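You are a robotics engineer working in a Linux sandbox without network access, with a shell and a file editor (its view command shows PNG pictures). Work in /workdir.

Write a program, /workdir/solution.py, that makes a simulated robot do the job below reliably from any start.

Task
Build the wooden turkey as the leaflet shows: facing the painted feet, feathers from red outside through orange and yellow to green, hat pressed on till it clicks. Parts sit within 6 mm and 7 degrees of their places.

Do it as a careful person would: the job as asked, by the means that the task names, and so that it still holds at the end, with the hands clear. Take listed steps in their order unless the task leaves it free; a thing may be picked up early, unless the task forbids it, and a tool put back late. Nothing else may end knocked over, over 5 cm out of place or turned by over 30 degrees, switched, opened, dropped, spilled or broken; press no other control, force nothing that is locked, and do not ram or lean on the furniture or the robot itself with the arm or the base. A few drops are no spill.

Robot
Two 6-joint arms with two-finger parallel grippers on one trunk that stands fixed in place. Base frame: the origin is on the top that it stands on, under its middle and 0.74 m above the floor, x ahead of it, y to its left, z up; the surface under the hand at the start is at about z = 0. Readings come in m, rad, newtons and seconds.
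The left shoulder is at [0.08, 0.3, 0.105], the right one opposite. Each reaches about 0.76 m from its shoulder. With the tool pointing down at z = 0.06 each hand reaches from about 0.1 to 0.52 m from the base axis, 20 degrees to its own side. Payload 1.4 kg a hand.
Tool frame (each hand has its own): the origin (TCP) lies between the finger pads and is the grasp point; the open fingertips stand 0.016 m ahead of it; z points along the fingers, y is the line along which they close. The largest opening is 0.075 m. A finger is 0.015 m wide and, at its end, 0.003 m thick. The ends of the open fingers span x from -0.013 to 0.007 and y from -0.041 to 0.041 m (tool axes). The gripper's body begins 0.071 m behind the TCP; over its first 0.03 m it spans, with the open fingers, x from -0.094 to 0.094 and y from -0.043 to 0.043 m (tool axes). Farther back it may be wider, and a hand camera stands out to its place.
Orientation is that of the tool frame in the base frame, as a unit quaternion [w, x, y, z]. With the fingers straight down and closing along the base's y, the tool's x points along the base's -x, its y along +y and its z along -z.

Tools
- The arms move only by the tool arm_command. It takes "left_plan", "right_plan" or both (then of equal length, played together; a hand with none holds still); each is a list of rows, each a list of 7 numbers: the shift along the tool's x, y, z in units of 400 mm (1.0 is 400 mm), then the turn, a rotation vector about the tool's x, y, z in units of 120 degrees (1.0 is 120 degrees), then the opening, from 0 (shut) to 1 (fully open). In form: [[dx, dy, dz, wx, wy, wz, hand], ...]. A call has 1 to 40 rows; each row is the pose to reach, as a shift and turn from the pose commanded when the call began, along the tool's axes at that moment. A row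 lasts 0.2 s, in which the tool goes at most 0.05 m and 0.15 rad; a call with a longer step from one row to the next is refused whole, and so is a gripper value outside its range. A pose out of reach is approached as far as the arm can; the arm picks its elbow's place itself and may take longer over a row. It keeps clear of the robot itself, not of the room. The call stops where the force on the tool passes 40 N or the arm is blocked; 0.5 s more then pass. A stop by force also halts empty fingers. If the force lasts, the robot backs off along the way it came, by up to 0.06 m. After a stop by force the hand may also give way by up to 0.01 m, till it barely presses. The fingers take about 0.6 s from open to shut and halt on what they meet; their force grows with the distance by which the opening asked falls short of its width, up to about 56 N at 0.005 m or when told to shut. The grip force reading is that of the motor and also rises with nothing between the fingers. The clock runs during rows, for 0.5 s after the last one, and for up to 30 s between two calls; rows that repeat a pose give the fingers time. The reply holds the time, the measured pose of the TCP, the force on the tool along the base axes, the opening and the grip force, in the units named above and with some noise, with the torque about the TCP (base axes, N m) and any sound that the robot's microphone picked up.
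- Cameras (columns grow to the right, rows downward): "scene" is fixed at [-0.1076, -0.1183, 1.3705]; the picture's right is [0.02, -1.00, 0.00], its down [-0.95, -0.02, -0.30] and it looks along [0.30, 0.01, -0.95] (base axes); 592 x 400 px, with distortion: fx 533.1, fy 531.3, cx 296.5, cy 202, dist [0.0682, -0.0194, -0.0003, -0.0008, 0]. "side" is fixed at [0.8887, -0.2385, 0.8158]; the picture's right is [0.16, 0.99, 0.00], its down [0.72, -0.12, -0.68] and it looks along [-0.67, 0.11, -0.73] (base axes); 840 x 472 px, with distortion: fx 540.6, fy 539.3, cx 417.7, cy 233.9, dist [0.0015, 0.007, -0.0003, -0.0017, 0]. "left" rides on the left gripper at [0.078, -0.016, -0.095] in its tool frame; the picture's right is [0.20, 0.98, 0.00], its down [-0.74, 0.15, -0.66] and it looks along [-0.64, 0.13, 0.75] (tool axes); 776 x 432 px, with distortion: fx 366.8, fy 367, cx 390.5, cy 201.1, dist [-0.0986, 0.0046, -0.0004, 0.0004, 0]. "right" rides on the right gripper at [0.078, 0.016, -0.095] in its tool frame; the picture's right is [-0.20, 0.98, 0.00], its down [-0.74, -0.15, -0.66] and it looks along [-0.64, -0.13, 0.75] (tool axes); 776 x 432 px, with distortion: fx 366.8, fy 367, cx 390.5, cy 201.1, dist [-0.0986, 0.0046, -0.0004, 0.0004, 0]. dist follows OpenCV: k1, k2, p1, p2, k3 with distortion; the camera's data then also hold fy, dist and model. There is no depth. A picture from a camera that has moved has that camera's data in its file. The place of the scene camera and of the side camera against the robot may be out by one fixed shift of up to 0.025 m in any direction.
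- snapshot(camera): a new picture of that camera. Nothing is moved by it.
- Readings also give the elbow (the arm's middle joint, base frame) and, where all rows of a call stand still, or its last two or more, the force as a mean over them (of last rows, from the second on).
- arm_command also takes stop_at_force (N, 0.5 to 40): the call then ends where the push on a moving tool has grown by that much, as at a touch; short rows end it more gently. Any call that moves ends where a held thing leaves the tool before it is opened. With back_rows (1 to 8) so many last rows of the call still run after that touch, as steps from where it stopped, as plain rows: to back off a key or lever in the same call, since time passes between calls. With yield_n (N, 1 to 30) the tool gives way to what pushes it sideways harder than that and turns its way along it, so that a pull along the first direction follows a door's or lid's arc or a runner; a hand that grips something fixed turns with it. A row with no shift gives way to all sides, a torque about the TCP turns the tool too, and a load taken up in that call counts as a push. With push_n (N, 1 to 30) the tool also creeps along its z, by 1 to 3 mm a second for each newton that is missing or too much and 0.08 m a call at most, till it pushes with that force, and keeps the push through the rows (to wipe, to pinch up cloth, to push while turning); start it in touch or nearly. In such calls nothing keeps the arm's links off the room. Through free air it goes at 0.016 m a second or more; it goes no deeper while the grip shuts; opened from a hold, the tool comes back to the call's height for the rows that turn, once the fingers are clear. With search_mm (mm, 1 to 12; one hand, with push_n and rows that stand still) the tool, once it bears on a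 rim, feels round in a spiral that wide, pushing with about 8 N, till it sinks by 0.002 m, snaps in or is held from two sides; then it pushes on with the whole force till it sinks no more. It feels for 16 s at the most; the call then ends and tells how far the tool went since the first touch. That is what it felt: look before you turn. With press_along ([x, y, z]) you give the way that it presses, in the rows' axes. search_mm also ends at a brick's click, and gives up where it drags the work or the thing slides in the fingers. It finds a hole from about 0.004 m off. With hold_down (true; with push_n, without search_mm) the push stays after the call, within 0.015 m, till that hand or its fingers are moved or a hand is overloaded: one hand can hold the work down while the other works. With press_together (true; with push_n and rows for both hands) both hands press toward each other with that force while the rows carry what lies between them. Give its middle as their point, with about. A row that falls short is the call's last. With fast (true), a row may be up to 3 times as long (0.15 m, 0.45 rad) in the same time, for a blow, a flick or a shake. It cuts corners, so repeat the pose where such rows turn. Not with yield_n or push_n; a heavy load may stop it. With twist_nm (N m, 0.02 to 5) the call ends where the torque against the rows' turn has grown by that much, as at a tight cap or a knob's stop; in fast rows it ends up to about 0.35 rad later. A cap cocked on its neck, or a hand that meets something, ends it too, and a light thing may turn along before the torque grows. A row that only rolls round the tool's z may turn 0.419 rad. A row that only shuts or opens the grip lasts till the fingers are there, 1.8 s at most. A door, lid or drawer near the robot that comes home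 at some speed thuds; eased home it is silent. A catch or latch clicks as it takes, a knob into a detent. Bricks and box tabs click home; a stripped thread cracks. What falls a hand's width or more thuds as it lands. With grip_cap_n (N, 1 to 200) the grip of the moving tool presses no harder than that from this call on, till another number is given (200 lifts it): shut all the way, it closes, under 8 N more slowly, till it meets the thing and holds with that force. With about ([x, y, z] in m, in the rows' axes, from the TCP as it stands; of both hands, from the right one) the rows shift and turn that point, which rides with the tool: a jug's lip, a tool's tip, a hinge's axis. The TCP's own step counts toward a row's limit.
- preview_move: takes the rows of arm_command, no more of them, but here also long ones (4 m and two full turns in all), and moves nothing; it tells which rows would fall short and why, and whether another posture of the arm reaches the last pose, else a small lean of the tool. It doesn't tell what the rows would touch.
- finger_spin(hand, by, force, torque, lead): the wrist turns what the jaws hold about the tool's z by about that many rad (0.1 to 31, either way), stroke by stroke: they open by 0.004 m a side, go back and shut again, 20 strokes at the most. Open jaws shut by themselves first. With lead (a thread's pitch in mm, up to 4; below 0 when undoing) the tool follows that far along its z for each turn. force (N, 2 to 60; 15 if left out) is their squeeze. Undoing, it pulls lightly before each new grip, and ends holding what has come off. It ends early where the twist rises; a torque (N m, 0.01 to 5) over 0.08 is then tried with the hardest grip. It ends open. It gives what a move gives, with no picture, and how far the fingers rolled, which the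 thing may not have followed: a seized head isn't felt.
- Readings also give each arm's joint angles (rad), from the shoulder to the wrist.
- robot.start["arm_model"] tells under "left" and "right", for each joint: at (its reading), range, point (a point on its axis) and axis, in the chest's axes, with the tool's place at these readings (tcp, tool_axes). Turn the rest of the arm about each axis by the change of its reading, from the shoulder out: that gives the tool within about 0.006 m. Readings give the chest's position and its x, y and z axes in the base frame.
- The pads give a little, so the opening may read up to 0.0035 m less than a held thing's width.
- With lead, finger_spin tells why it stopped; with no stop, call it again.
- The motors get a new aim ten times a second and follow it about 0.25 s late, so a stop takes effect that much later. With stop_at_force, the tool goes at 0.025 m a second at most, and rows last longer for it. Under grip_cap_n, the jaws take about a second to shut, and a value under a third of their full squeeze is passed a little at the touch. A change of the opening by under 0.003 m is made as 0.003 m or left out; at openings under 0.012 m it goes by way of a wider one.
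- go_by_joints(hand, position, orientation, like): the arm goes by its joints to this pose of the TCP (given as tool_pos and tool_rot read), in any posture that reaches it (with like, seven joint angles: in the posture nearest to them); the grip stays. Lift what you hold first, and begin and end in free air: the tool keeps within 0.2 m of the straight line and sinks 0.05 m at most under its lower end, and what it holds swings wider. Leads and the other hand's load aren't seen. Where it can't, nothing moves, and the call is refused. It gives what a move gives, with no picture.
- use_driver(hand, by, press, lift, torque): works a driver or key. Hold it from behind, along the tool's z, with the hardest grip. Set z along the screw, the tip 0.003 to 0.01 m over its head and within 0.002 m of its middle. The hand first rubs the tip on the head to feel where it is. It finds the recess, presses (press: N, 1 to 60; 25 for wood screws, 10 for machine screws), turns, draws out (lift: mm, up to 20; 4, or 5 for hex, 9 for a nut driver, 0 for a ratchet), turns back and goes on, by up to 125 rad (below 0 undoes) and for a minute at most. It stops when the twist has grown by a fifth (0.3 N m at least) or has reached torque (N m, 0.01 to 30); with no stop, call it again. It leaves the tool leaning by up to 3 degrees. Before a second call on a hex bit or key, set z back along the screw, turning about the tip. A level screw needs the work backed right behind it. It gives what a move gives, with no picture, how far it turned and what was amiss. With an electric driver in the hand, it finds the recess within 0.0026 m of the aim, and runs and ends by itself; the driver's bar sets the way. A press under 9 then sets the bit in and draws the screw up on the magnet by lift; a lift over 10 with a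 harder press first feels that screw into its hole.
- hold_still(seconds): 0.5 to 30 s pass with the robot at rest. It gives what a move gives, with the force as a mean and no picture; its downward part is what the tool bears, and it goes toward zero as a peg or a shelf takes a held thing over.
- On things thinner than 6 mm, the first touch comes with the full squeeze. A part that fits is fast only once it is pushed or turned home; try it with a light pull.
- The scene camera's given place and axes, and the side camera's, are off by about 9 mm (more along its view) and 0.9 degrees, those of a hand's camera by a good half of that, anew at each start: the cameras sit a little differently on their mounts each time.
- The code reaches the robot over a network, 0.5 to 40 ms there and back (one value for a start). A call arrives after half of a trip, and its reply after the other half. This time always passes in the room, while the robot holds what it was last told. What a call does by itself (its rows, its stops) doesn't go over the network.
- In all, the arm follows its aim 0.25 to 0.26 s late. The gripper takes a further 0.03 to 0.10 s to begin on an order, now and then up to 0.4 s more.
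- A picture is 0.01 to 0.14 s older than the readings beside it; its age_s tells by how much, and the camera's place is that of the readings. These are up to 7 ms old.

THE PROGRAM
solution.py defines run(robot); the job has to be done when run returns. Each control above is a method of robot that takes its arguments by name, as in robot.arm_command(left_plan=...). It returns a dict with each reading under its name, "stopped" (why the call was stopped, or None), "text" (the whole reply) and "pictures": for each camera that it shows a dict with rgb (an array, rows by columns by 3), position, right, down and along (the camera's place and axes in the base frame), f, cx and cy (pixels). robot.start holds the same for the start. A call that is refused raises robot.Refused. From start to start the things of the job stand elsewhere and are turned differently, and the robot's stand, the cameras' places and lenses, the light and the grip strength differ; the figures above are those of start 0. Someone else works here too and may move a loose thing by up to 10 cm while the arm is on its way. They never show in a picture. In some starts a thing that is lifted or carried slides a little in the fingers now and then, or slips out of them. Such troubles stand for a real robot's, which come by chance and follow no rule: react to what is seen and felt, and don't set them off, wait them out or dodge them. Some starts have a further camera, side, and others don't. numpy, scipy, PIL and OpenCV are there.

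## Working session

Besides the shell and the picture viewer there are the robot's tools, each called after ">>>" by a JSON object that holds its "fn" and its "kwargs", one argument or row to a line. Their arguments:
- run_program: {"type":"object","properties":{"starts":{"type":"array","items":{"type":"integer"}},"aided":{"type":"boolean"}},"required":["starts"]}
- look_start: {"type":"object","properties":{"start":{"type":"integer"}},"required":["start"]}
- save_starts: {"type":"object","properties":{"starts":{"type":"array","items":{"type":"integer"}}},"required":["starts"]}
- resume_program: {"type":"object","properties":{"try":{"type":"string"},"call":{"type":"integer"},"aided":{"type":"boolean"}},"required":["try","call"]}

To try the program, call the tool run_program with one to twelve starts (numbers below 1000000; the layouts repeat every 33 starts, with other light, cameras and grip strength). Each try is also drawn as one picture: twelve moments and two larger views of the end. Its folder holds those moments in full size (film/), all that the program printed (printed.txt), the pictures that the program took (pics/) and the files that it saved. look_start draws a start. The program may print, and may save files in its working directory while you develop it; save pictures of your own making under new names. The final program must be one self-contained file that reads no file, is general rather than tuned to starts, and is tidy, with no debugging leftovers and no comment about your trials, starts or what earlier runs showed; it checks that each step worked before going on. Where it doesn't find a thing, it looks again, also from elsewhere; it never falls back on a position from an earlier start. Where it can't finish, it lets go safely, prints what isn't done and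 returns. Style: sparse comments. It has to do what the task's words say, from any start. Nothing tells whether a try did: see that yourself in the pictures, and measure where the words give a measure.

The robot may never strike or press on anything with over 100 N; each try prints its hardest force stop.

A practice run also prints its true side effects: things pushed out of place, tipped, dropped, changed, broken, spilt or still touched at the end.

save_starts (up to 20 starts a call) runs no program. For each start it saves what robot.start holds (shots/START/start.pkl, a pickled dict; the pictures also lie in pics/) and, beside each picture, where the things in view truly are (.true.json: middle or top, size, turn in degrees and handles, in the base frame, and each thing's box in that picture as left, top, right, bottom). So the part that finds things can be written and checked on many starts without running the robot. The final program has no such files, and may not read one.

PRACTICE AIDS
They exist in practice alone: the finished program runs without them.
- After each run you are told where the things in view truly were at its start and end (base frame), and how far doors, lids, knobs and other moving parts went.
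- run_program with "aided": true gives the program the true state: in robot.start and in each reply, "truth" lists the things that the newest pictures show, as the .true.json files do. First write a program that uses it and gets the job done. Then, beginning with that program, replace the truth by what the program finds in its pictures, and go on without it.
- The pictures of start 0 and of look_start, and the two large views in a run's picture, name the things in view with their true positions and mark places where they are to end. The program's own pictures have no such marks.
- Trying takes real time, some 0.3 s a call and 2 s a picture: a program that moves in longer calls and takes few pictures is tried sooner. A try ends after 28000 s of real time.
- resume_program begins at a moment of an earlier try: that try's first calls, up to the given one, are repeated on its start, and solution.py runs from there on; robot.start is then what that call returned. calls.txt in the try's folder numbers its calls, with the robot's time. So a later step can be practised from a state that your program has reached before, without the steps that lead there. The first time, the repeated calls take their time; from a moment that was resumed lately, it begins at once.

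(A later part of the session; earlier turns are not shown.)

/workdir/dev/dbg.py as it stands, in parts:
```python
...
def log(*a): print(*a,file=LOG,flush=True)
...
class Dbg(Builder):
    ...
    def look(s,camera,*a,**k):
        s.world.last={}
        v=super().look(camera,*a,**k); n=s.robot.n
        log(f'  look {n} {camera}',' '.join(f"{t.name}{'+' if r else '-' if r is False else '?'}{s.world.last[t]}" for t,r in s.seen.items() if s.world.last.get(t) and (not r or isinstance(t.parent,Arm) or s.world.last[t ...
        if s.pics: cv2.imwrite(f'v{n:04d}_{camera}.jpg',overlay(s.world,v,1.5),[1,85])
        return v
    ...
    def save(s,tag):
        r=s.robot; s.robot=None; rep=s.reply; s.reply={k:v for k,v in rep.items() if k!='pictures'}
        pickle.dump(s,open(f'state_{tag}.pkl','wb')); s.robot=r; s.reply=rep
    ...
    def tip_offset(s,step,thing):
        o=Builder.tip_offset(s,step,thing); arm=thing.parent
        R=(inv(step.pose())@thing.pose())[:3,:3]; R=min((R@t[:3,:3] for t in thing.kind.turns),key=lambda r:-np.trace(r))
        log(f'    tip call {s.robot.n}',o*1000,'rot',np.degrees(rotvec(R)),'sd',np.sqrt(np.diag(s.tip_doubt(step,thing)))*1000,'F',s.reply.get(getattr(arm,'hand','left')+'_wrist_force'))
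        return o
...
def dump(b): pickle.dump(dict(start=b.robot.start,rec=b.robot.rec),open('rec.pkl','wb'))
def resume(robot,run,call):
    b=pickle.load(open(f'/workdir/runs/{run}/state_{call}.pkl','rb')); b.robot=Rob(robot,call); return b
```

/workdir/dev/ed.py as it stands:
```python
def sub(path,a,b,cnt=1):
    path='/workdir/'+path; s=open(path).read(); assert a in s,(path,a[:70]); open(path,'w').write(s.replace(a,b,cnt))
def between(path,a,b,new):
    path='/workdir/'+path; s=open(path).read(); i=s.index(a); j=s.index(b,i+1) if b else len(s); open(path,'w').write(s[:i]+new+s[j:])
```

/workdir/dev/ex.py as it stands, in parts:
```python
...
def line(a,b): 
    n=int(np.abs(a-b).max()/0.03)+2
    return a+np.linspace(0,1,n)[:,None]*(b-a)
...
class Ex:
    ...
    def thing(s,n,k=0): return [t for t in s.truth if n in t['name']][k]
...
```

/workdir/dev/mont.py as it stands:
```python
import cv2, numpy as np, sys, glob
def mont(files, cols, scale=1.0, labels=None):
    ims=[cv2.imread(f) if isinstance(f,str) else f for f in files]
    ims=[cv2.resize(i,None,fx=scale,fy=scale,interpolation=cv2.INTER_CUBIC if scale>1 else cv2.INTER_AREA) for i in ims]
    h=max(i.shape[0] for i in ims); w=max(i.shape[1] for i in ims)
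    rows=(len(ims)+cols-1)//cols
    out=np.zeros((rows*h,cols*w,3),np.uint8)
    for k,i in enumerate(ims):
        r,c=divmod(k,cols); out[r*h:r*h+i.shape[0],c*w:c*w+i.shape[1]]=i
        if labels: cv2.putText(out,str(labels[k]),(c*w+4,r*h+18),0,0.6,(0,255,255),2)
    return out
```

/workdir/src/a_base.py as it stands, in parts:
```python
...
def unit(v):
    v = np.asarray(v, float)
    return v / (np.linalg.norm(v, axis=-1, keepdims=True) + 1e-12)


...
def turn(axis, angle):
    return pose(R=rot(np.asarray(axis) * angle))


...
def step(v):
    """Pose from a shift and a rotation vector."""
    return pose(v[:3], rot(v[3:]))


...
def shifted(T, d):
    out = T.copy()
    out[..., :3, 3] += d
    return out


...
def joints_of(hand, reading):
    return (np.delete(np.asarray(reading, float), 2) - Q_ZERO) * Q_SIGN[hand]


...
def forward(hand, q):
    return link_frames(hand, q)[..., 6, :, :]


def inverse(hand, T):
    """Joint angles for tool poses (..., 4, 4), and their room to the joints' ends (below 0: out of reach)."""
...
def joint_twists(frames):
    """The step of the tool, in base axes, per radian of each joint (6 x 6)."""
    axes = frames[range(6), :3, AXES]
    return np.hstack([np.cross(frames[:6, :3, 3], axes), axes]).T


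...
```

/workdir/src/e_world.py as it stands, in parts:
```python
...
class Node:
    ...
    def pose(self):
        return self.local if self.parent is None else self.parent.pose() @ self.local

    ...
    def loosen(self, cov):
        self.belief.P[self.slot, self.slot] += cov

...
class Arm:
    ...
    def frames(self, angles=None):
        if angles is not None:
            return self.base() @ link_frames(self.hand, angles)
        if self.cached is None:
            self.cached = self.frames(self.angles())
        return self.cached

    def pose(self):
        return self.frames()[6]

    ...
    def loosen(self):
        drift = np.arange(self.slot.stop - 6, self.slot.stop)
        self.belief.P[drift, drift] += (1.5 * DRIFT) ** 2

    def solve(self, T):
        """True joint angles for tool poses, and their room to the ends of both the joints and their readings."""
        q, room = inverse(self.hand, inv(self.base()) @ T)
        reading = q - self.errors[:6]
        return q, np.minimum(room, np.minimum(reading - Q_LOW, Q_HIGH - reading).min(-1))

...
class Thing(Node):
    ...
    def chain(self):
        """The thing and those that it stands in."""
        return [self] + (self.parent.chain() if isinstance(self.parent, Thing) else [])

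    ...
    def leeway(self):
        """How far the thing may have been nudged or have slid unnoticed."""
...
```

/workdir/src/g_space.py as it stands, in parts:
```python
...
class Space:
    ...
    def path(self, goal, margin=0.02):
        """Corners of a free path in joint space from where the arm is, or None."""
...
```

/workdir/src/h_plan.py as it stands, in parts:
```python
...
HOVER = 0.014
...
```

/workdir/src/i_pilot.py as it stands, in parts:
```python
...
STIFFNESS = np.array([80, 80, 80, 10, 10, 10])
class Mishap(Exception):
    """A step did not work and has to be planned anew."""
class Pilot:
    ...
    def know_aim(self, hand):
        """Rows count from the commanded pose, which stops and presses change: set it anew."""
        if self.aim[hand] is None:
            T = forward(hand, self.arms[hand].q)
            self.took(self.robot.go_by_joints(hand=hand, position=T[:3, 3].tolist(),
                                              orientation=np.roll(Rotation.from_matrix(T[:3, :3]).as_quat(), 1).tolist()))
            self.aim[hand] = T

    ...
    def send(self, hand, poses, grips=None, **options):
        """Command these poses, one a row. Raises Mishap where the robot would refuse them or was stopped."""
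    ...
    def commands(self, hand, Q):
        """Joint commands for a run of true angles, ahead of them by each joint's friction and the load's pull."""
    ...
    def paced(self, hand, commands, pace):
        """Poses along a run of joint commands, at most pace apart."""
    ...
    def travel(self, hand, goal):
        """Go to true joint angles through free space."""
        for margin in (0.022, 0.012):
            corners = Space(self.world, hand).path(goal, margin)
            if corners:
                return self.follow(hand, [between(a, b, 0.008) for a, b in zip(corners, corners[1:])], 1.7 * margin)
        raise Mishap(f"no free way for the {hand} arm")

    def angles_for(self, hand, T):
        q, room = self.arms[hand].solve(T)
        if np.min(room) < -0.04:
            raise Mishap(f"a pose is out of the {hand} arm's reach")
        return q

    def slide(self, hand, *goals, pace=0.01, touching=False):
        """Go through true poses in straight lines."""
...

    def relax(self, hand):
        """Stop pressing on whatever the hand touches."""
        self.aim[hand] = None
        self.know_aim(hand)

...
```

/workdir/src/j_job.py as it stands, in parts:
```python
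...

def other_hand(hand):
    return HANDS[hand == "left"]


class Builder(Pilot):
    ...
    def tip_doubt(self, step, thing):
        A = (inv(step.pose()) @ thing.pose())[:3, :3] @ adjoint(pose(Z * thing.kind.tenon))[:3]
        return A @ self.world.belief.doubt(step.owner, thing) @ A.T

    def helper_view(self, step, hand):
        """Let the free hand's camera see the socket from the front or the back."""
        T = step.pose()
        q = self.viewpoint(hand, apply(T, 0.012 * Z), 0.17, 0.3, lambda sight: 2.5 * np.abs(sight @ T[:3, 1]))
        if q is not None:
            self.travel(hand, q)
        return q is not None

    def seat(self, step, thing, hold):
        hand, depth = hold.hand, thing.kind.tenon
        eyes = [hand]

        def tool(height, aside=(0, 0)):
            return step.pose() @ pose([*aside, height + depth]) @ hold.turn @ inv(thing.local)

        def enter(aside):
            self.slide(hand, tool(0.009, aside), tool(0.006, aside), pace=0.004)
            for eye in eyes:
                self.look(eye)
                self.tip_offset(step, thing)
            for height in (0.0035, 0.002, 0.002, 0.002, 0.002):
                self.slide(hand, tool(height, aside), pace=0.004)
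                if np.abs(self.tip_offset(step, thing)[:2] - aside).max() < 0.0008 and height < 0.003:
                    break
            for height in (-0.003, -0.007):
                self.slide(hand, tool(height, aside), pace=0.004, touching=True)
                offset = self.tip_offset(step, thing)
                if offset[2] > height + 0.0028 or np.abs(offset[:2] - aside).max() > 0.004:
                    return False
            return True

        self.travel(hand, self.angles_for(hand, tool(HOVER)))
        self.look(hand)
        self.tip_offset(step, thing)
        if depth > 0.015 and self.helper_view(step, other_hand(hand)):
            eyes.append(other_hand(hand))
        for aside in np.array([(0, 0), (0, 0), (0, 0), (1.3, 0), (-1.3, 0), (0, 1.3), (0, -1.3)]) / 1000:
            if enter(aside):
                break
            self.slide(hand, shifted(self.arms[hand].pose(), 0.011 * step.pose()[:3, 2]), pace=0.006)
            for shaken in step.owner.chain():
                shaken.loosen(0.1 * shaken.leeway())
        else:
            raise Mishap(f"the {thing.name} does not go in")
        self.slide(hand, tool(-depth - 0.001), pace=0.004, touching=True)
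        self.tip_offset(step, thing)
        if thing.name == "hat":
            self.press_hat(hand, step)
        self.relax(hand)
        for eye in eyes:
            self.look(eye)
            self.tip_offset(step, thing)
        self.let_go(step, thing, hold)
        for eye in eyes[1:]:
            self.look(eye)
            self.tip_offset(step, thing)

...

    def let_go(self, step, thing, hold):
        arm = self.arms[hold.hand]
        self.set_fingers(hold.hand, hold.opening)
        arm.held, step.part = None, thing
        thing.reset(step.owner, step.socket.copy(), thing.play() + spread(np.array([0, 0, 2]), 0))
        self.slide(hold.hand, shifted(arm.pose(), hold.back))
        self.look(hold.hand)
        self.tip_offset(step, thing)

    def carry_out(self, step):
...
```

```bash
cd /workdir && cat > /tmp/b.py <<'EOF'
import sys; sys.path.insert(0,'/workdir/dev')
import os; os.chdir('/tmp')
from dbg import *
R=pickle.load(open('/workdir/runs/021_start0/rec.pkl','rb'))
def tool(rep,h): return pose(rep[h+'_tool_pos'],Rotation.from_quat(np.roll(rep[h+'_tool_rot'],-1)).as_matrix())
def given(p): return pose(p['position'],Rotation.from_matrix(np.column_stack([p['right'],p['down'],p['along']])).as_matrix())
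h='right';k=-1;P=None;M=None
for n,name,kw,out in R['rec']:
    if name=='arm_command': k+=1; qj=joints_of(h,out[h+'_joint angles']); T=tool(out,h); ql=joints_of('left',out['left_joint angles']); Tl=tool(out,'left')
    elif name=='snapshot' and kw['camera']==h:
        G=given(out['pictures'][h]); M=inv(T)@G if M is None else M
        c=np.array([qj,inverse(h,T)[0],inverse(h,G@inv(M))[0],ql])
        if P is not None and k<24: print(k,'joints',(c-P)[0]*1000,'tool',(c-P)[1]*1000,'cam',(c-P)[2]*1000,'left',(c-P)[3]*1000)
        P=c
EOF
python3 /tmp/b.py
```

```text
2 joints [-2.  1.  0.  0.  0. -2.] tool [ 0.2  3.2 -1.4  3.8  1.2  2.7] cam [-0.4  1.4  0.1  0.8 -0.3 -1.1] left [0. 0. 0. 0. 0. 0.]
3 joints [ 0.  0.  2.  0.  0. -2.] tool [ 0.1 -1.4  1.6 -1.4 -0.2 -2.6] cam [ 0.9 -1.1 -0.5  1.9  0.2 -1.1] left [0. 0. 0. 0. 0. 0.]
4 joints [2. 0. 0. 2. 0. 2.] tool [ 1.4  1.1  0.6 -0.   0.3  2.1] cam [ 0.4  0.8  0.1  0.3 -0.7  1. ] left [ 0.  0. -1.  0.  0.  0.]
5 joints [-2.  0.  0.  0.  0.  0.] tool [-0.4  0.9 -0.5  1.7  0.5  0.5] cam [-0.8 -0.3  0.5 -0.4  0.2 -0.8] left [0. 0. 0. 0. 0. 0.]
6 joints [ 8. -1. -6.  3.  4.  2.] tool [ 7.2 -2.3 -5.2  3.1  3.8  0.3] cam [ 6.9 -2.3 -4.   2.6  4.1  0.7] left [0. 2. 0. 0. 0. 0.]
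7 joints [ 4.  0. -7.  0.  1.  0.] tool [ 3.7 -1.2 -7.3  0.9  1.2 -0. ] cam [ 3.9  0.4 -8.2  1.4  1.   1.9] left [-2.  0.  0.  0.  0.  0.]
8 joints [ 0.  0. -5.  0.  2.  0.] tool [ 1.   2.1 -5.6  2.5  1.6  2.5] cam [ 0.5  0.3 -4.7  0.4  1.4 -0.7] left [0. 0. 0. 0. 0. 0.]
9 joints [  0. -11.  -3.  -1.   0. -10.] tool [  0.  -13.4   0.1  -7.5   0.5 -14.3] cam [  1.3 -11.   -3.4  -2.2   0.8 -10.8] left [0. 0. 0. 0. 0. 0.]
10 joints [5. 0. 0. 0. 4. 0.] tool [ 4.1  1.7 -3.6  4.1  3.4  2.5] cam [ 3.7  0.2  0.4 -1.1  3.7  0.2] left [0. 0. 0. 0. 0. 0.]
11 joints [-2. -1.  3. -4. -4. 13.] tool [-2.4 -3.7  6.4 -8.4 -4.3 11. ] cam [-2.7 -0.9  2.1 -2.7 -4.4 14.3] left [ 0.  0. -2.  0.  0.  0.]
12 joints [-1.  0.  0.  0.  0.  0.] tool [ 0.2  2.4 -1.9  3.8  0.9  4.4] cam [-0.4  0.3  0.1 -0.4 -0.1 -0.4] left [0. 0. 0. 0. 0. 0.]
13 joints [-2.  6.  0. -2. -2.  4.] tool [-2.3  5.3  3.4 -5.2 -1.2 -0.5] cam [-1.4  7.1  1.4 -1.  -0.5  4.1] left [0. 0. 0. 0. 0. 0.]
14 joints [-2.  0.  2.  0.  0.  0.] tool [-0.7  1.2 -1.2  1.8  0.4  0.1] cam [-0.8 -0.2  0.2  0.1  0.  -0.1] left [0. 0. 0. 0. 0. 0.]
15 joints [0. 0. 0. 0. 0. 0.] tool [ 0.   0.   0.4 -0.4  0.   0. ] cam [-0.1  0.3  0.2 -0.  -0.2  0.2] left [0. 1. 0. 0. 0. 0.]
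16 joints [ 0.  2. -2.  6.  2.  2.] tool [-1.7  1.7 -3.8  6.8  0.9  2.6] cam [-0.9  0.7 -2.4  4.7  2.6  0.9] left [0. 0. 0. 0. 0. 0.]
17 joints [ 0. -2.  0.  0.  2.  0.] tool [-0.4 -0.1 -0.3 -0.1 -0.1 -0.6] cam [-0.4 -0.1  0.1 -0.3  0.  -0.1] left [0. 0. 0. 0. 0. 0.]
18 joints [0. 0. 0. 0. 0. 0.] tool [-0.1 -0.4  0.3 -0.1 -0.  -0.2] cam [-0.3 -0.1 -0.3  0.2  0.  -0.2] left [0. 0. 0. 0. 0. 0.]
19 joints [ 0. -1. -2.  1.  5.  1.] tool [-0.3 -5.1  2.3 -1.9  5.6 -1. ] cam [-0.4 -3.9  1.4  0.5  5.2  0.7] left [ 0.  0. -2.  0.  0.  0.]
20 joints [0. 0. 0. 0. 0. 0.] tool [-0.5 -0.5  0.  -0.2 -0.1 -0.8] cam [-0.2  0.2  0.2 -0.3  0.4  0. ] left [0. 0. 0. 0. 1. 0.]
21 joints [ 0. -2.  2. -5. -2. -3.] tool [ 0.6  0.   0.9 -2.9 -0.4 -0.2] cam [ 0.2 -1.3  0.4 -3.2 -1.7 -2.4] left [-2.  0.  0.  0.  0.  0.]
22 joints [0. 0. 0. 0. 0. 0.] tool [0. 0. 0. 0. 0. 0.] cam [-0.  -0.1  0.1  0.1 -0.   0.2] left [0. 0. 0. 0. 0. 0.]
23 joints [-2.  0.  2.  0.  0. -2.] tool [-0.6 -0.9  0.4 -0.2 -0.2 -0.9] cam [-0.8 -0.8  0.7 -0.9 -0.6 -1.5] left [0. 0. 0. 0. 0. 0.]
```

```bash
cd /workdir && cat > solution.py <<'EOF'
import sys; sys.path.insert(0,'/workdir/dev')
from dbg import *
def run(robot):
    s=resume(robot,'019_start0',108); step_=s.steps[2]; hold=s.hold; hand=hold.hand; arm=s.arms[hand]; thing=arm.held; depth=thing.kind.tenon
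    def tool(height,w=np.zeros(3)): return step_.pose()@pose([0,0,height],rot(w))@pose([0,0,depth])@hold.turn@inv(thing.local)
    rng=np.random.default_rng(1); s.pics=False
    try:
      s.slide(hand,tool(0.012),pace=0.004); arm.loosen(); Builder.look(s,hand); Builder.look(s,'left')
      q1=arm.solve(tool(0.002))[0]
      W=unit(rng.normal(size=(300,3)))*rad(2.5)
      D=np.array([q1-arm.solve(tool(0.012,w))[0] for w in W]); k=np.abs(D).min(1).argmax()
      for label,w,n in (('twist',W[k],5),('twist fast',W[k],2),('twist slow',W[k],10),('plain',np.zeros(3),5)):
        Q=s.angles_for(hand,np.array([tool(0.012-0.01*u,w*(1-u)) for u in np.linspace(0,1,n+1)])); log(label,(Q[-1]-Q[0])*1000)
        cm,ex,run=s.commands(hand,np.vstack([Q[::-1],Q[1:]]))
        back=cm[n-1]+(cm[n-1]-cm[n-2]); fw=cm[n+1:]; 
        poses=forward(hand,np.array([(back+cm[0])/2,back,back,cm[n],*fw,fw[-1]]))
        for r in range(5):
            s.send(hand,list(poses)); o1=Builder.tip_offset(s,step_,thing)
            Builder.look(s,hand); Builder.look(s,'left'); o2=Builder.tip_offset(s,step_,thing)
            log('  lag',(fw[-1]-arm.q)*1000,'kin',o1*1000,'vis',o2*1000)
    except Exception: log(traceback.format_exc())
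    dump(s); log('time',time.time()-s.robot.t0,s.robot.spent,s.robot.n,s.reply['t'])
EOF
```

```text
(no output)
```

>>> {"fn": "resume_program", "kwargs": {
  "try": "019_start0",
  "call": 108
}}

```text
start 0: the program ran to its end; ended at 187 s after 84 calls; force stops 0; side effects: tk wing0 is still touched; picture: runs/022_start0/film.png
truly, at the start (base frame, m): turkey stand middle [0.328, -0.109, 0.013], turned 173.0 degrees; tail block middle [0.464, -0.456, 0.069], turned -95.0 degrees; turkey body middle [0.202, -0.429, 0.053], turned 127.0 degrees; turkey wing middle [0.316, -0.429, 0.032], turned 85.0 degrees; turkey wing middle [0.306, -0.537, 0.032], turned -95.0 degrees; turkey head middle [0.15, -0.488, 0.009], turned 29.0 degrees; red feather middle [0.235, 0.199, 0.076], turned -117.0 degrees; orange feather middle [0.351, 0.231, 0.076], turned -117.0 degrees; yellow feather middle [0.279, 0.086, 0.076], turned -117.0 degrees; green feather middle [0.253, 0.244, 0.076], turned -117.0 degrees; yellow feather middle [0.327, 0.183, 0.076], turned -117.0 degrees; orange feather middle [0.21, 0.151, 0.076], turned -117.0 degrees; red feather middle [0.303, 0.134, 0.076], turned -117.0 degrees; turkey hat middle [0.17, -0.149, 0.015], turned 123.0 degrees; feather holder middle [0.272, 0.18, 0.011], turned -117.0 degrees; parts holder middle [0.386, -0.49, 0.013], turned -95.0 degrees
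truly, at the end (base frame, m): turkey stand middle [0.328, -0.109, 0.013], turned 173.0 degrees; tail block middle [0.323, -0.153, 0.069], turned -8.0 degrees; turkey body middle [0.33, -0.094, 0.065], turned 172.0 degrees; turkey wing middle [0.254, -0.083, 0.095], turned 172.0 degrees; turkey wing middle [0.306, -0.537, 0.032], turned -95.0 degrees; turkey head middle [0.15, -0.488, 0.009], turned 29.0 degrees; red feather middle [0.235, 0.199, 0.076], turned -117.0 degrees; orange feather middle [0.351, 0.231, 0.076], turned -117.0 degrees; yellow feather middle [0.279, 0.086, 0.076], turned -117.0 degrees; green feather middle [0.253, 0.244, 0.076], turned -117.0 degrees; yellow feather middle [0.327, 0.183, 0.076], turned -117.0 degrees; orange feather middle [0.21, 0.151, 0.076], turned -117.0 degrees; red feather middle [0.303, 0.134, 0.076], turned -117.0 degrees; turkey hat middle [0.17, -0.149, 0.015], turned 123.0 degrees; feather holder middle [0.272, 0.18, 0.011], turned -117.0 degrees; turkey leaflet middle [0.643, -0.107, 0.133], turned -89.0 degrees
```

```bash
cd /workdir && W=320 dev/L | grep -v "  look"
```

```text
022_start0
twist [ -56.9  -45.6   48.3 -114.4  -47.7 -128.4]
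  lag [ -9.9 -19.4  22.9 -24.5 -14.8 -13.5] kin [-3.6 -2.4  3.7] vis [-3.2 -1.4  3.7]
  lag [ -9.8 -17.1  15.9 -17.6 -14.7 -11.8] kin [-2.2 -1.1  3. ] vis [-2.  -0.7  2.9]
  lag [-10.9 -14.1  11.1 -17.7 -17.1 -16.6] kin [-1.8  0.7  2.5] vis [-1.7  0.1  2.8]
  lag [-11.2 -19.9  20.6 -28.2 -14.7 -23.7] kin [-2.  -0.5  3.4] vis [-2.3 -0.6  3.5]
  lag [-11.7 -18.3  17.  -21.5 -18.3 -18.7] kin [-2.7 -1.1  3. ] vis [-2.6 -0.8  3.1]
twist fast [ -56.8  -45.7   48.4 -114.5  -47.7 -128.3]
  lag [-12.  -12.7   9.5 -13.  -17.3 -17. ] kin [-2.3 -0.8  2.9] vis [-2.4 -0.6  2.9]
  lag [ -8.  -18.8  15.9 -18.7 -15.7 -14.6] kin [-2.5 -0.8  2.5] vis [-2.3 -0.3  2.3]
  lag [ -7.  -15.3   9.5 -13.7 -17.5 -14.6] kin [-2.1  0.5  1.6] vis [-2.1  0.5  1.6]
  lag [ -7.9 -15.7  17.6 -19.  -13.8 -14.6] kin [-3.1 -0.7  2.8] vis [-3.1 -0.9  3. ]
  lag [ -6.1 -13.6  12.4 -15.4 -14.  -11.8] kin [-2.5 -0.1  2.4] vis [-2.5  0.1  2.3]
twist slow [ -56.8  -45.7   48.4 -114.5  -47.7 -128.3]
  lag [ -9.  -12.5  13.  -20.6 -13.2 -14.6] kin [-2.8  0.9  2.6] vis [-2.6  0.2  3.1]
  lag [ -8.8 -18.1  16.2 -18.8 -13.2 -16.4] kin [-2.4 -1.   2.7] vis [-2.3 -1.2  2.7]
  lag [ -9.  -13.6  13.1 -15.2 -13.3 -14.7] kin [-2.6 -1.2  2.9] vis [-2.6 -1.2  3. ]
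  lag [ -9.  -17.9  18.4 -23.8 -12.  -19.5] kin [-2.4 -0.9  3.2] vis [-2.3 -0.9  3.3]
  lag [ -9.2 -13.   12.6 -16.5 -14.9 -16.6] kin [-2.7 -1.   3. ] vis [-2.6 -0.6  3.1]
plain [-33.7  -3.9  29.1 -68.4  -6.9 -54.3]
  lag [ -7.5 -12.1  11.7 -13.5 -12.2  -9.4] kin [-2.4 -0.8  3. ] vis [-2.7  0.1  2.5]
  lag [ -8.  -15.3  14.5 -18.6 -13.7 -13.3] kin [-2.9  0.5  2.4] vis [-2.9  0.2  2.4]
  lag [ -9.6 -13.7  14.6 -18.2 -12.  -14.4] kin [-2.9  0.   2.7] vis [-2.9 -0.2  2.8]
  lag [ -8.2 -14.   21.1 -23.4 -11.6 -13.3] kin [-4.2 -0.7  3.6] vis [-4.3 -0.5  3.5]
  lag [ -7.8 -13.7  14.1 -13.8 -12.  -11.2] kin [-3.1 -0.9  2.5] vis [-3.2 -0.7  2.5]
time 96.1408896446228 89.17122983932495 192 186.8
```

```bash
cd /workdir && cat > solution.py <<'EOF'
import sys; sys.path.insert(0,'/workdir/dev')
from dbg import *
def run(robot):
    s=resume(robot,'019_start0',108); step_=s.steps[2]; hold=s.hold; hand=hold.hand; arm=s.arms[hand]; thing=arm.held; depth=thing.kind.tenon
    def tool(height,aside=(0,0)): return step_.pose()@pose([*aside,height+depth])@hold.turn@inv(thing.local)
    rng=np.random.default_rng(1); s.pics=False
    tip=lambda:Builder.tip_offset(s,step_,thing)*1000
    try:
      s.slide(hand,tool(0.012),pace=0.004); arm.loosen(); Builder.look(s,hand); Builder.look(s,'left')
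      for r in range(3): s.slide(hand,tool(0.010),tool(0.002),pace=0.003); log(tip())
      for r in range(30):
        aside=np.array([(0,0),(1,0),(-1,0),(0,1),(0,-1)][r%5])/1000
        s.slide(hand,tool(0.010,aside),tool(0.0018,aside),pace=0.003); o0=tip()
        Builder.look(s,hand); Builder.look(s,'left'); o1=tip()
        s.slide(hand,tool(-0.0045,aside),pace=0.002,touching=True); o2=tip(); F=s.reply[hand+'_wrist_force']
        Builder.look(s,hand); o3=tip()
        log(aside*1000,'kin',o0,'vis',o1,'pushed',o2,'vis',o3,'IN ' if o3[2]<-2 else 'out',F)
    except Exception: log(traceback.format_exc())
    dump(s); log('time',time.time()-s.robot.t0,s.robot.spent,s.robot.n,s.reply['t'])
EOF
```

```text
(no output)
```

>>> {"fn": "resume_program", "kwargs": {
  "try": "019_start0",
  "call": 108
}}

```text
start 0: the program ran to its end; ended at 347 s after 220 calls; force stops 0; side effects: tk wing0 is still touched; picture: runs/023_start0/film.png
truly, at the start (base frame, m): turkey stand middle [0.328, -0.109, 0.013], turned 173.0 degrees; tail block middle [0.464, -0.456, 0.069], turned -95.0 degrees; turkey body middle [0.202, -0.429, 0.053], turned 127.0 degrees; turkey wing middle [0.316, -0.429, 0.032], turned 85.0 degrees; turkey wing middle [0.306, -0.537, 0.032], turned -95.0 degrees; turkey head middle [0.15, -0.488, 0.009], turned 29.0 degrees; red feather middle [0.235, 0.199, 0.076], turned -117.0 degrees; orange feather middle [0.351, 0.231, 0.076], turned -117.0 degrees; yellow feather middle [0.279, 0.086, 0.076], turned -117.0 degrees; green feather middle [0.253, 0.244, 0.076], turned -117.0 degrees; yellow feather middle [0.327, 0.183, 0.076], turned -117.0 degrees; orange feather middle [0.21, 0.151, 0.076], turned -117.0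 degrees; red feather middle [0.303, 0.134, 0.076], turned -117.0 degrees; turkey hat middle [0.17, -0.149, 0.015], turned 123.0 degrees; feather holder middle [0.272, 0.18, 0.011], turned -117.0 degrees; parts holder middle [0.386, -0.49, 0.013], turned -95.0 degrees
truly, at the end (base frame, m): turkey stand middle [0.328, -0.109, 0.013], turned 173.0 degrees; tail block middle [0.323, -0.153, 0.069], turned -8.0 degrees; turkey body middle [0.33, -0.094, 0.065], turned 173.0 degrees; turkey wing middle [0.259, -0.086, 0.089], turned 173.0 degrees; turkey wing middle [0.306, -0.537, 0.032], turned -95.0 degrees; turkey head middle [0.15, -0.488, 0.009], turned 29.0 degrees; red feather middle [0.235, 0.199, 0.076], turned -117.0 degrees; orange feather middle [0.351, 0.231, 0.076], turned -117.0 degrees; yellow feather middle [0.279, 0.086, 0.076], turned -117.0 degrees; green feather middle [0.253, 0.244, 0.076], turned -117.0 degrees; yellow feather middle [0.327, 0.183, 0.076], turned -117.0 degrees; orange feather middle [0.21, 0.151, 0.076], turned -117.0 degrees; red feather middle [0.303, 0.134, 0.076], turned -117.0 degrees; turkey hat middle [0.17, -0.149, 0.015], turned 123.0 degrees; feather holder middle [0.272, 0.18, 0.011], turned -117.0 degrees; turkey leaflet middle [0.643, -0.107, 0.133], turned -89.0 degrees
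```

```bash
cd /workdir && W=320 dev/L | grep -v "  look"
```

```text
023_start0
[-4.1 -2.1  4.8]
[0.2 1.2 1.4]
[-1.   0.4  2.4]
[0. 0.] kin [-0.4  0.6  1.4] vis [0.5 0.9 2. ] pushed [ 0.7 -0.7 -5. ] vis [ 0.6  0.4 -5. ] IN  [-0.3, 1.9, 0.4]
[1. 0.] kin [-0.3  1.7  0.8] vis [0.2 1.2 1.7] pushed [ 0.4 -1.6 -5.7] vis [ 0.5 -0.3 -5.9] IN  [-0.9, 2.4, 1.5]
[-1.  0.] kin [-2.9  0.4  0.6] vis [-2.6 -0.   1.3] pushed [-3.3 -1.   0.6] vis [-3.5  0.   0.5] out [-4.4, 2.2, 5.7]
[0. 1.] kin [-0.5  2.3  0.2] vis [-0.   2.   0.7] pushed [0.6 1.4 1.1] vis [0.3 2.  1. ] out [-6.0, 1.8, 6.4]
[ 0. -1.] kin [-0.2 -0.5  0.1] vis [ 0.3 -0.8  0.3] pushed [ 0.4 -1.6 -3.8] vis [-0.1 -0.6 -4. ] IN  [-1.4, 1.7, 0.8]
[0. 0.] kin [-0.6  0.2  1.2] vis [ 0.3 -0.   1.8] pushed [-0.9 -0.4 -4. ] vis [-1.2  0.5 -4.4] IN  [-0.9, 2.7, 1.1]
[1. 0.] kin [0.5 0.7 0. ] vis [0.8 0.2 0.7] pushed [ 0.8 -1.7 -4.3] vis [ 0.9 -0.4 -4.7] IN  [0.9, 1.5, 2.2]
[-1.  0.] kin [-0.3  1.8 -0.2] vis [0.1 1.1 0.6] pushed [-0.1 -0.9 -2.7] vis [-0.4  0.4 -3. ] IN  [-0.8, 1.2, 0.8]
[0. 1.] kin [-2.1  1.4  0.7] vis [-1.6  0.7  1.3] pushed [ 1.  -0.8 -3.4] vis [ 0.9  0.4 -3.8] IN  [-1.0, 2.2, 1.2]
[ 0. -1.] kin [ 0.4  2.  -0.3] vis [0.9 1.4 0.4] pushed [ 0.9 -1.5 -4.2] vis [ 0.1 -0.4 -4.5] IN  [-1.1, -0.2, 1.3]
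[0. 0.] kin [-2.7  0.4  1.9] vis [-2.1 -0.3  2.5] pushed [ 0.6 -0.6 -4.1] vis [ 0.   0.4 -4.3] IN  [-1.7, 0.5, 0.5]
[1. 0.] kin [-0.1  1.   1.2] vis [0.4 0.8 1.5] pushed [ 0.4 -0.3 -3.1] vis [ 0.   0.5 -3.2] IN  [-1.3, 0.3, 1.4]
[-1.  0.] kin [-2.3  1.1  0.7] vis [-1.7  0.5  1.3] pushed [ 0.3 -0.4 -4.6] vis [ 0.2  0.4 -4.8] IN  [-1.1, 1.5, 1.1]
[0. 1.] kin [-1.   3.3  0.6] vis [-0.5  3.1  0.9] pushed [-0.4  2.2  1.3] vis [-0.6  2.9  1.3] out [-6.3, 0.8, 6.0]
[ 0. -1.] kin [-1.1  0.7  0.2] vis [-1.   0.4  0.5] pushed [-0.2 -0.6 -2.8] vis [-0.6  0.4 -3. ] IN  [-2.2, 0.3, 0.1]
[0. 0.] kin [-0.8  1.1  0.9] vis [-0.3  0.3  1.2] pushed [ 0.5 -0.8 -4.6] vis [ 0.2  0.4 -5.1] IN  [-1.2, 2.0, 0.8]
[1. 0.] kin [1.2 1.1 0.4] vis [1.7 0.5 1. ] pushed [1.5 0.1 0.7] vis [1.2 0.5 0.7] out [-6.9, 0.6, 6.2]
[-1.  0.] kin [-1.5 -0.6  1.9] vis [-1.7  0.1  1.3] pushed [-2.8 -0.4  0.5] vis [-2.6 -0.1  0.6] out [-5.5, 1.2, 5.7]
[0. 1.] kin [-0.6  2.   0.3] vis [-0.4  1.5  0.6] pushed [ 0.6 -0.2 -3.9] vis [ 0.1  0.5 -4. ] IN  [-0.1, 1.4, 0.8]
[ 0. -1.] kin [-0.2  1.1  0. ] vis [0.5 0.6 0.5] pushed [ 0.7 -0.9 -3.8] vis [ 0.2  0.1 -4.1] IN  [-1.3, 1.2, 1.5]
[0. 0.] kin [-0.1  1.2  0.8] vis [0.4 0.8 1.2] pushed [ 0.4 -0.4 -5. ] vis [ 0.4  0.4 -5.3] IN  [-1.5, 1.7, 0.7]
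[1. 0.] kin [1.  1.1 0.6] vis [1.4 0.6 1.1] pushed [ 0.5 -0.7 -3.8] vis [ 0.2  0.4 -4.1] IN  [-1.3, 2.1, 0.2]
[-1.  0.] kin [-1.   3.   0.2] vis [-0.6  2.4  0.9] pushed [-1.8  1.7  1.1] vis [-1.8  2.3  1. ] out [-5.8, 1.6, 5.6]
[0. 1.] kin [-0.2  2.7  0.8] vis [0.  2.3 1. ] pushed [0.1 2.3 0.5] vis [-0.3  2.2  0.9] out [-8.9, -0.6, 7.8]
[ 0. -1.] kin [-2.  -1.   0.7] vis [-1.9 -1.   0.7] pushed [ 1.2 -0.8 -5.3] vis [ 0.8  0.3 -5.7] IN  [-0.4, 0.8, 1.2]
[0. 0.] kin [-0.3  2.8  0.5] vis [0.5 2.2 1. ] pushed [-1.   1.5  1.1] vis [-1.1  1.9  1. ] out [-6.5, 0.4, 5.7]
[1. 0.] kin [-0.4  0.5  1.1] vis [-0.3  0.3  1.1] pushed [ 1.  -0.8 -4.9] vis [ 0.4  0.4 -5.2] IN  [-0.9, 0.5, 1.7]
[-1.  0.] kin [-1.   0.7  0.3] vis [-0.8 -0.   1. ] pushed [ 0.5 -0.5 -5.6] vis [ 0.9  0.4 -6.1] IN  [-0.5, 2.3, 1.3]
[0. 1.] kin [-0.7  3.4  0.5] vis [-0.3  2.9  1. ] pushed [0.4 2.7 0.7] vis [0.  2.8 1. ] out [-8.2, -0.1, 6.9]
[ 0. -1.] kin [-0.4  0.3  0.1] vis [-0.2  0.2 -0.1] pushed [ 0.7 -0.6 -4.1] vis [ 0.3  0.4 -4.3] IN  [-0.9, 1.3, 0.8]
time 335.82620453834534 318.81858015060425 328 347.4
```

```bash
cd /workdir && python3 - <<'EOF'
import sys; sys.path.insert(0,'dev')
from ed import *
between('src/j_job.py','    def seat(self','    def let_go','''    def seat(self, step, thing, hold):
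        """Bring the tenon over the socket by sight and push it home; lift and aim anew where it meets the rim."""
        hand, arm, depth = hold.hand, self.arms[hold.hand], thing.kind.tenon
        eyes, misses = [hand], 0

        def tool(height, aside=(0, 0)):
            return step.pose() @ pose([*aside, height + depth]) @ hold.turn @ inv(thing.local)

        def watch():
            for eye in eyes:
                self.look(eye)
            return self.tip_offset(step, thing)

        def sinks(aside):
            for height in (-0.004, -0.008):
                self.slide(hand, tool(height, aside), pace=0.0025, touching=True)
                if self.tip_offset(step, thing)[2] > height + 0.003:
                    return False
            return True

        self.travel(hand, self.angles_for(hand, tool(HOVER)))
        watch()
        for attempt in range(30):
            doubt = math.sqrt(np.trace(self.tip_doubt(step, thing)[:2, :2]))
            if len(eyes) == 1 and (misses == 2 or attempt == 0 and doubt > 0.001) and self.helper_view(step, other_hand(hand)):
                eyes.append(other_hand(hand))
            aside = np.array(ASIDES[misses % len(ASIDES)]) / 1000
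            self.slide(hand, tool(0.011, aside), tool(0.0025, aside), pace=0.003)
            allowed = 0.001 + 0.00005 * attempt
            if np.abs(self.tip_offset(step, thing)[:2] - aside).max() > 1.6 * allowed or np.abs(watch()[:2] - aside).max() > allowed:
                continue
            if sinks(aside):
                break
            misses += 1
            self.slide(hand, shifted(arm.pose(), 0.011 * step.pose()[:3, 2]), pace=0.006)
            for shaken in step.owner.chain():
                shaken.loosen(0.1 * shaken.leeway())
        else:
            raise Mishap(f"the {thing.name} does not go in")
        self.slide(hand, tool(-depth - 0.001), pace=0.004, touching=True)
        self.tip_offset(step, thing)
        if thing.name == "hat":
            self.press_hat(hand, step)
        self.relax(hand)
        watch()
        self.let_go(step, thing, hold)

    def press_hat(self, hand, step):
        for force in (6, 10, 14, 18, 22, 26, 30):
            self.press(hand, step.pose() @ pose(R=-np.eye(3)), force)
            self.tip_offset(step, self.arms[hand].held)
            if "click" in self.reply["text"]:
                return

''')
sub('src/j_job.py','''def other_hand''','''ASIDES = ((0, 0), (0, 0), (0, 0), (1.2, 0), (-1.2, 0), (0, 1.2), (0, -1.2))


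def other_hand''')
sub('src/i_pilot.py','''    def relax(self''','''    def press(self, hand, line, force):
        """Push along the z axis of line, with each joint commanded ahead by just its share, so that nothing is levered aside."""
        arm = self.arms[hand]
        torques = np.concatenate([line[:3, 2], np.cross(line[:3, 3], line[:3, 2])]) @ joint_twists(arm.frames()) * force
        goal = np.clip(arm.q + torques / STIFFNESS + self.lead[hand].mean(0), Q_LOW + 0.003, Q_HIGH - 0.003)
        self.know_aim(hand)
        poses = self.paced(hand, np.linspace(inverse(hand, self.aim[hand])[0], goal, 6)[1:], 0.006)
        self.send(hand, poses + poses[-1:] * 2)

    def relax(self''')
EOF
cat > solution.py <<'EOF'
import sys; sys.path.insert(0,'/workdir/dev')
from dbg import *
def run(robot):
    b=resume(robot,'016_start0',84)
    try:
        for st in b.steps[2:4]:
            try: b.carry_out(st)
            except Mishap:
                if any(a.held for a in b.arms.values()): break
    except Exception: log(traceback.format_exc())
    b.save(f'{b.robot.n}'); dump(b); log('time',time.time()-b.robot.t0,b.robot.spent,b.robot.n,b.reply['t'])
EOF
```

```text
(no output)
```

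>>> {"fn": "resume_program", "kwargs": {
  "try": "016_start0",
  "call": 84
}}

```text
start 0: the program ran to its end; ended at 179 s after 72 calls; force stops 0; side effects: tk wing1 is still touched; picture: runs/024_start0/film.png
truly, at the start (base frame, m): turkey stand middle [0.328, -0.109, 0.013], turned 173.0 degrees; tail block middle [0.464, -0.456, 0.069], turned -95.0 degrees; turkey body middle [0.202, -0.429, 0.053], turned 127.0 degrees; turkey wing middle [0.316, -0.429, 0.032], turned 85.0 degrees; turkey wing middle [0.306, -0.537, 0.032], turned -95.0 degrees; turkey head middle [0.15, -0.488, 0.009], turned 29.0 degrees; red feather middle [0.235, 0.199, 0.076], turned -117.0 degrees; orange feather middle [0.351, 0.231, 0.076], turned -117.0 degrees; yellow feather middle [0.279, 0.086, 0.076], turned -117.0 degrees; green feather middle [0.253, 0.244, 0.076], turned -117.0 degrees; yellow feather middle [0.327, 0.183, 0.076], turned -117.0 degrees; orange feather middle [0.21, 0.151, 0.076], turned -117.0 degrees; red feather middle [0.303, 0.134, 0.076], turned -117.0 degrees; turkey hat middle [0.17, -0.149, 0.015], turned 123.0 degrees; feather holder middle [0.272, 0.18, 0.011], turned -117.0 degrees; parts holder middle [0.386, -0.49, 0.013], turned -95.0 degrees
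truly, at the end (base frame, m): turkey stand middle [0.328, -0.109, 0.013], turned 173.0 degrees; tail block middle [0.323, -0.153, 0.069], turned -8.0 degrees; turkey body middle [0.33, -0.094, 0.065], turned 173.0 degrees; turkey wing middle [0.27, -0.087, 0.079], turned 173.0 degrees; turkey wing middle [0.351, 0.1, 0.357], turned -7.0 degrees; turkey head middle [0.15, -0.488, 0.009], turned 29.0 degrees; red feather middle [0.235, 0.199, 0.076], turned -117.0 degrees; orange feather middle [0.351, 0.231, 0.076], turned -117.0 degrees; yellow feather middle [0.279, 0.086, 0.076], turned -117.0 degrees; green feather middle [0.253, 0.244, 0.076], turned -117.0 degrees; yellow feather middle [0.327, 0.183, 0.076], turned -117.0 degrees; orange feather middle [0.21, 0.151, 0.076], turned -117.0 degrees; red feather middle [0.303, 0.134, 0.076], turned -117.0 degrees; turkey hat middle [0.17, -0.149, 0.015], turned 123.0 degrees; feather holder middle [0.272, 0.18, 0.011], turned -117.0 degrees; turkey leaflet middle [0.643, -0.107, 0.133], turned -89.0 degrees
```

```bash
cd /workdir && W=220 dev/L
```

```text
024_start0
=== step 2 wing call 84 t=95.9 real 0
 > pick call 84 wing right at [ 4.  0. 21.] z[  0.   0. -10.] w6 open36 cost0.2
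  look 89 right  [4 seen]
  look 92 right  [4 seen]
  look 99 right wing+(97/95,132,s1,x3) [3 seen]
 > seat call 99 wing right at [ 4.1  0.1 20.5] z[  0.   0. -10.] w6 open36 cost0.3
  look 102 right wing+(82/77,131,s1,x1) [5 seen]
    tip call 102 [ 7.1  1.4 10.7] rot [ 0.1 -0.7  0. ] sd [0.4 0.2 0.5] F [1.2, -1.2, -1.1]
    tip call 104 [-3.9 -1.7  5.8] rot [-0.3  0.2 -0.4] sd [0.6 0.7 0.6] F [-0.7, 1.8, 1.2]
    tip call 106 [-0.8  0.6  3.5] rot [-0.   0.   0.2] sd [0.7 0.7 0.6] F [-1.3, 1.3, 1.0]
  look 107 right wing+(82/70,131,s1,x0) [5 seen]
    tip call 107 [-0.1  1.4  3.4] rot [ 0.2 -0.1  0.5] sd [0.4 0.2 0.4] F [-1.3, 1.3, 1.0]
    tip call 109 [-1.6 -0.1  3.7] rot [0.1 0.1 0.3] sd [0.4 0.3 0.5] F [-1.0, 2.1, 1.1]
  look 110 right wing+(86/84,130,s1,x0) [5 seen]
    tip call 110 [-1.9 -0.5  3.9] rot [0.  0.2 0. ] sd [0.4 0.2 0.4] F [-1.0, 2.1, 1.1]
    tip call 112 [0.6 0.8 1.9] rot [0.2 0.  0.2] sd [0.4 0.4 0.4] F [-0.6, 2.2, 1.5]
  look 113 right wing+(85/80,130,s1,x0) [5 seen]
    tip call 113 [0.8 1.2 1.9] rot [0.2 0.1 0.3] sd [0.3 0.2 0.4] F [-0.6, 2.2, 1.5]
    tip call 115 [1.9 0.4 1.5] rot [ 0.  -0.1  0.4] sd [0.4 0.3 0.4] F [-0.7, 3.5, 0.4]
  look 116 right wing+(87/83,130,s1,x0) [5 seen]
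    tip call 116 [1.9 0.2 1.7] rot [-0.  -0.1  0.4] sd [0.3 0.1 0.4] F [-0.7, 3.5, 0.4]
    tip call 118 [0.2 1.  1.7] rot [0.1 0.2 0.3] sd [0.4 0.3 0.4] F [-0.3, 2.0, 0.4]
  look 119 right wing+(86/83,130,s1,x0) [5 seen]
    tip call 119 [0.3 1.  1.7] rot [0.1 0.1 0.1] sd [0.3 0.1 0.3] F [-0.3, 2.0, 0.4]
    tip call 121 [ 0.2  0.2 -3.3] rot [-0.  -0.1  0. ] sd [0.5 0.6 0.4] F [-1.9, 0.9, 0.7]
    tip call 123 [-0.   0.1 -7.6] rot [-0.1 -0.2 -0.2] sd [0.6 0.7 0.5] F [-1.8, 1.0, 1.5]
    tip call 125 [ -0.2  -0.2 -19.7] rot [-0.4 -0.2  0.3] sd [0.8 0.9 0.5] F [-4.8, 0.7, 4.8]
  look 127 right wing+(88/87,123,s1,x0) [5 seen]
    tip call 127 [ -0.4   0.3 -19.3] rot [-0.3 -0.1  0.6] sd [0.3 0.1 0.3] F [-2.8, 0.2, 2.0]
 > let_go call 127 
  look 132 right  [6 seen]
    tip call 132 [  0.   -0.1 -20.6] rot [-0.8 -0.3  0.1] sd [0.5 0.2 1.2] F [-0.6, 0.1, -0.3]
=== step 3 wing call 132 t=150.6 real 55
 > pick call 132 wing right at [ 4.  0. 21.] z[  0.   0. -10.] w6 open36 cost0.2
  look 135 right  [3 seen]
  look 138 right  [3 seen]
  look 145 right wing+(91/77,73,s1,x1) [3 seen]
 > hand_over call 145 wing to left at [48.  0. 14.] z[5. 0. 9.] w6 open30 cost2.3 site [336.5  96.4 350.4]
  look 152 right wing+(85/85,75,s1,x1) [1 seen]
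  look 153 left wing?(59/53,118,s7,x6)(55/42,110,s7,x6)(50/44,100,s8,x7) [0 seen]
  look 156 left wing-(28/26,143,s9,x15)(26/23,143,s9,x15)(18/12,127,s10,x10) [0 seen]
!!! MISHAP call 156 the wing is not where it was
time 82.82178258895874 77.70922875404358 156 178.8
```

```bash
cd /workdir && python3 -c "
import sys; sys.path.insert(0,'dev')
from mont import *
fs=['runs/024_start0/v0152_right.jpg','runs/024_start0/v0153_left.jpg','runs/024_start0/v0156_left.jpg','runs/024_start0/v0132_right.jpg']
cv2.imwrite('/tmp/m.jpg',mont(fs,2,0.65,labels=[f[16:] for f in fs]))
"
```

```text
(no output)
```

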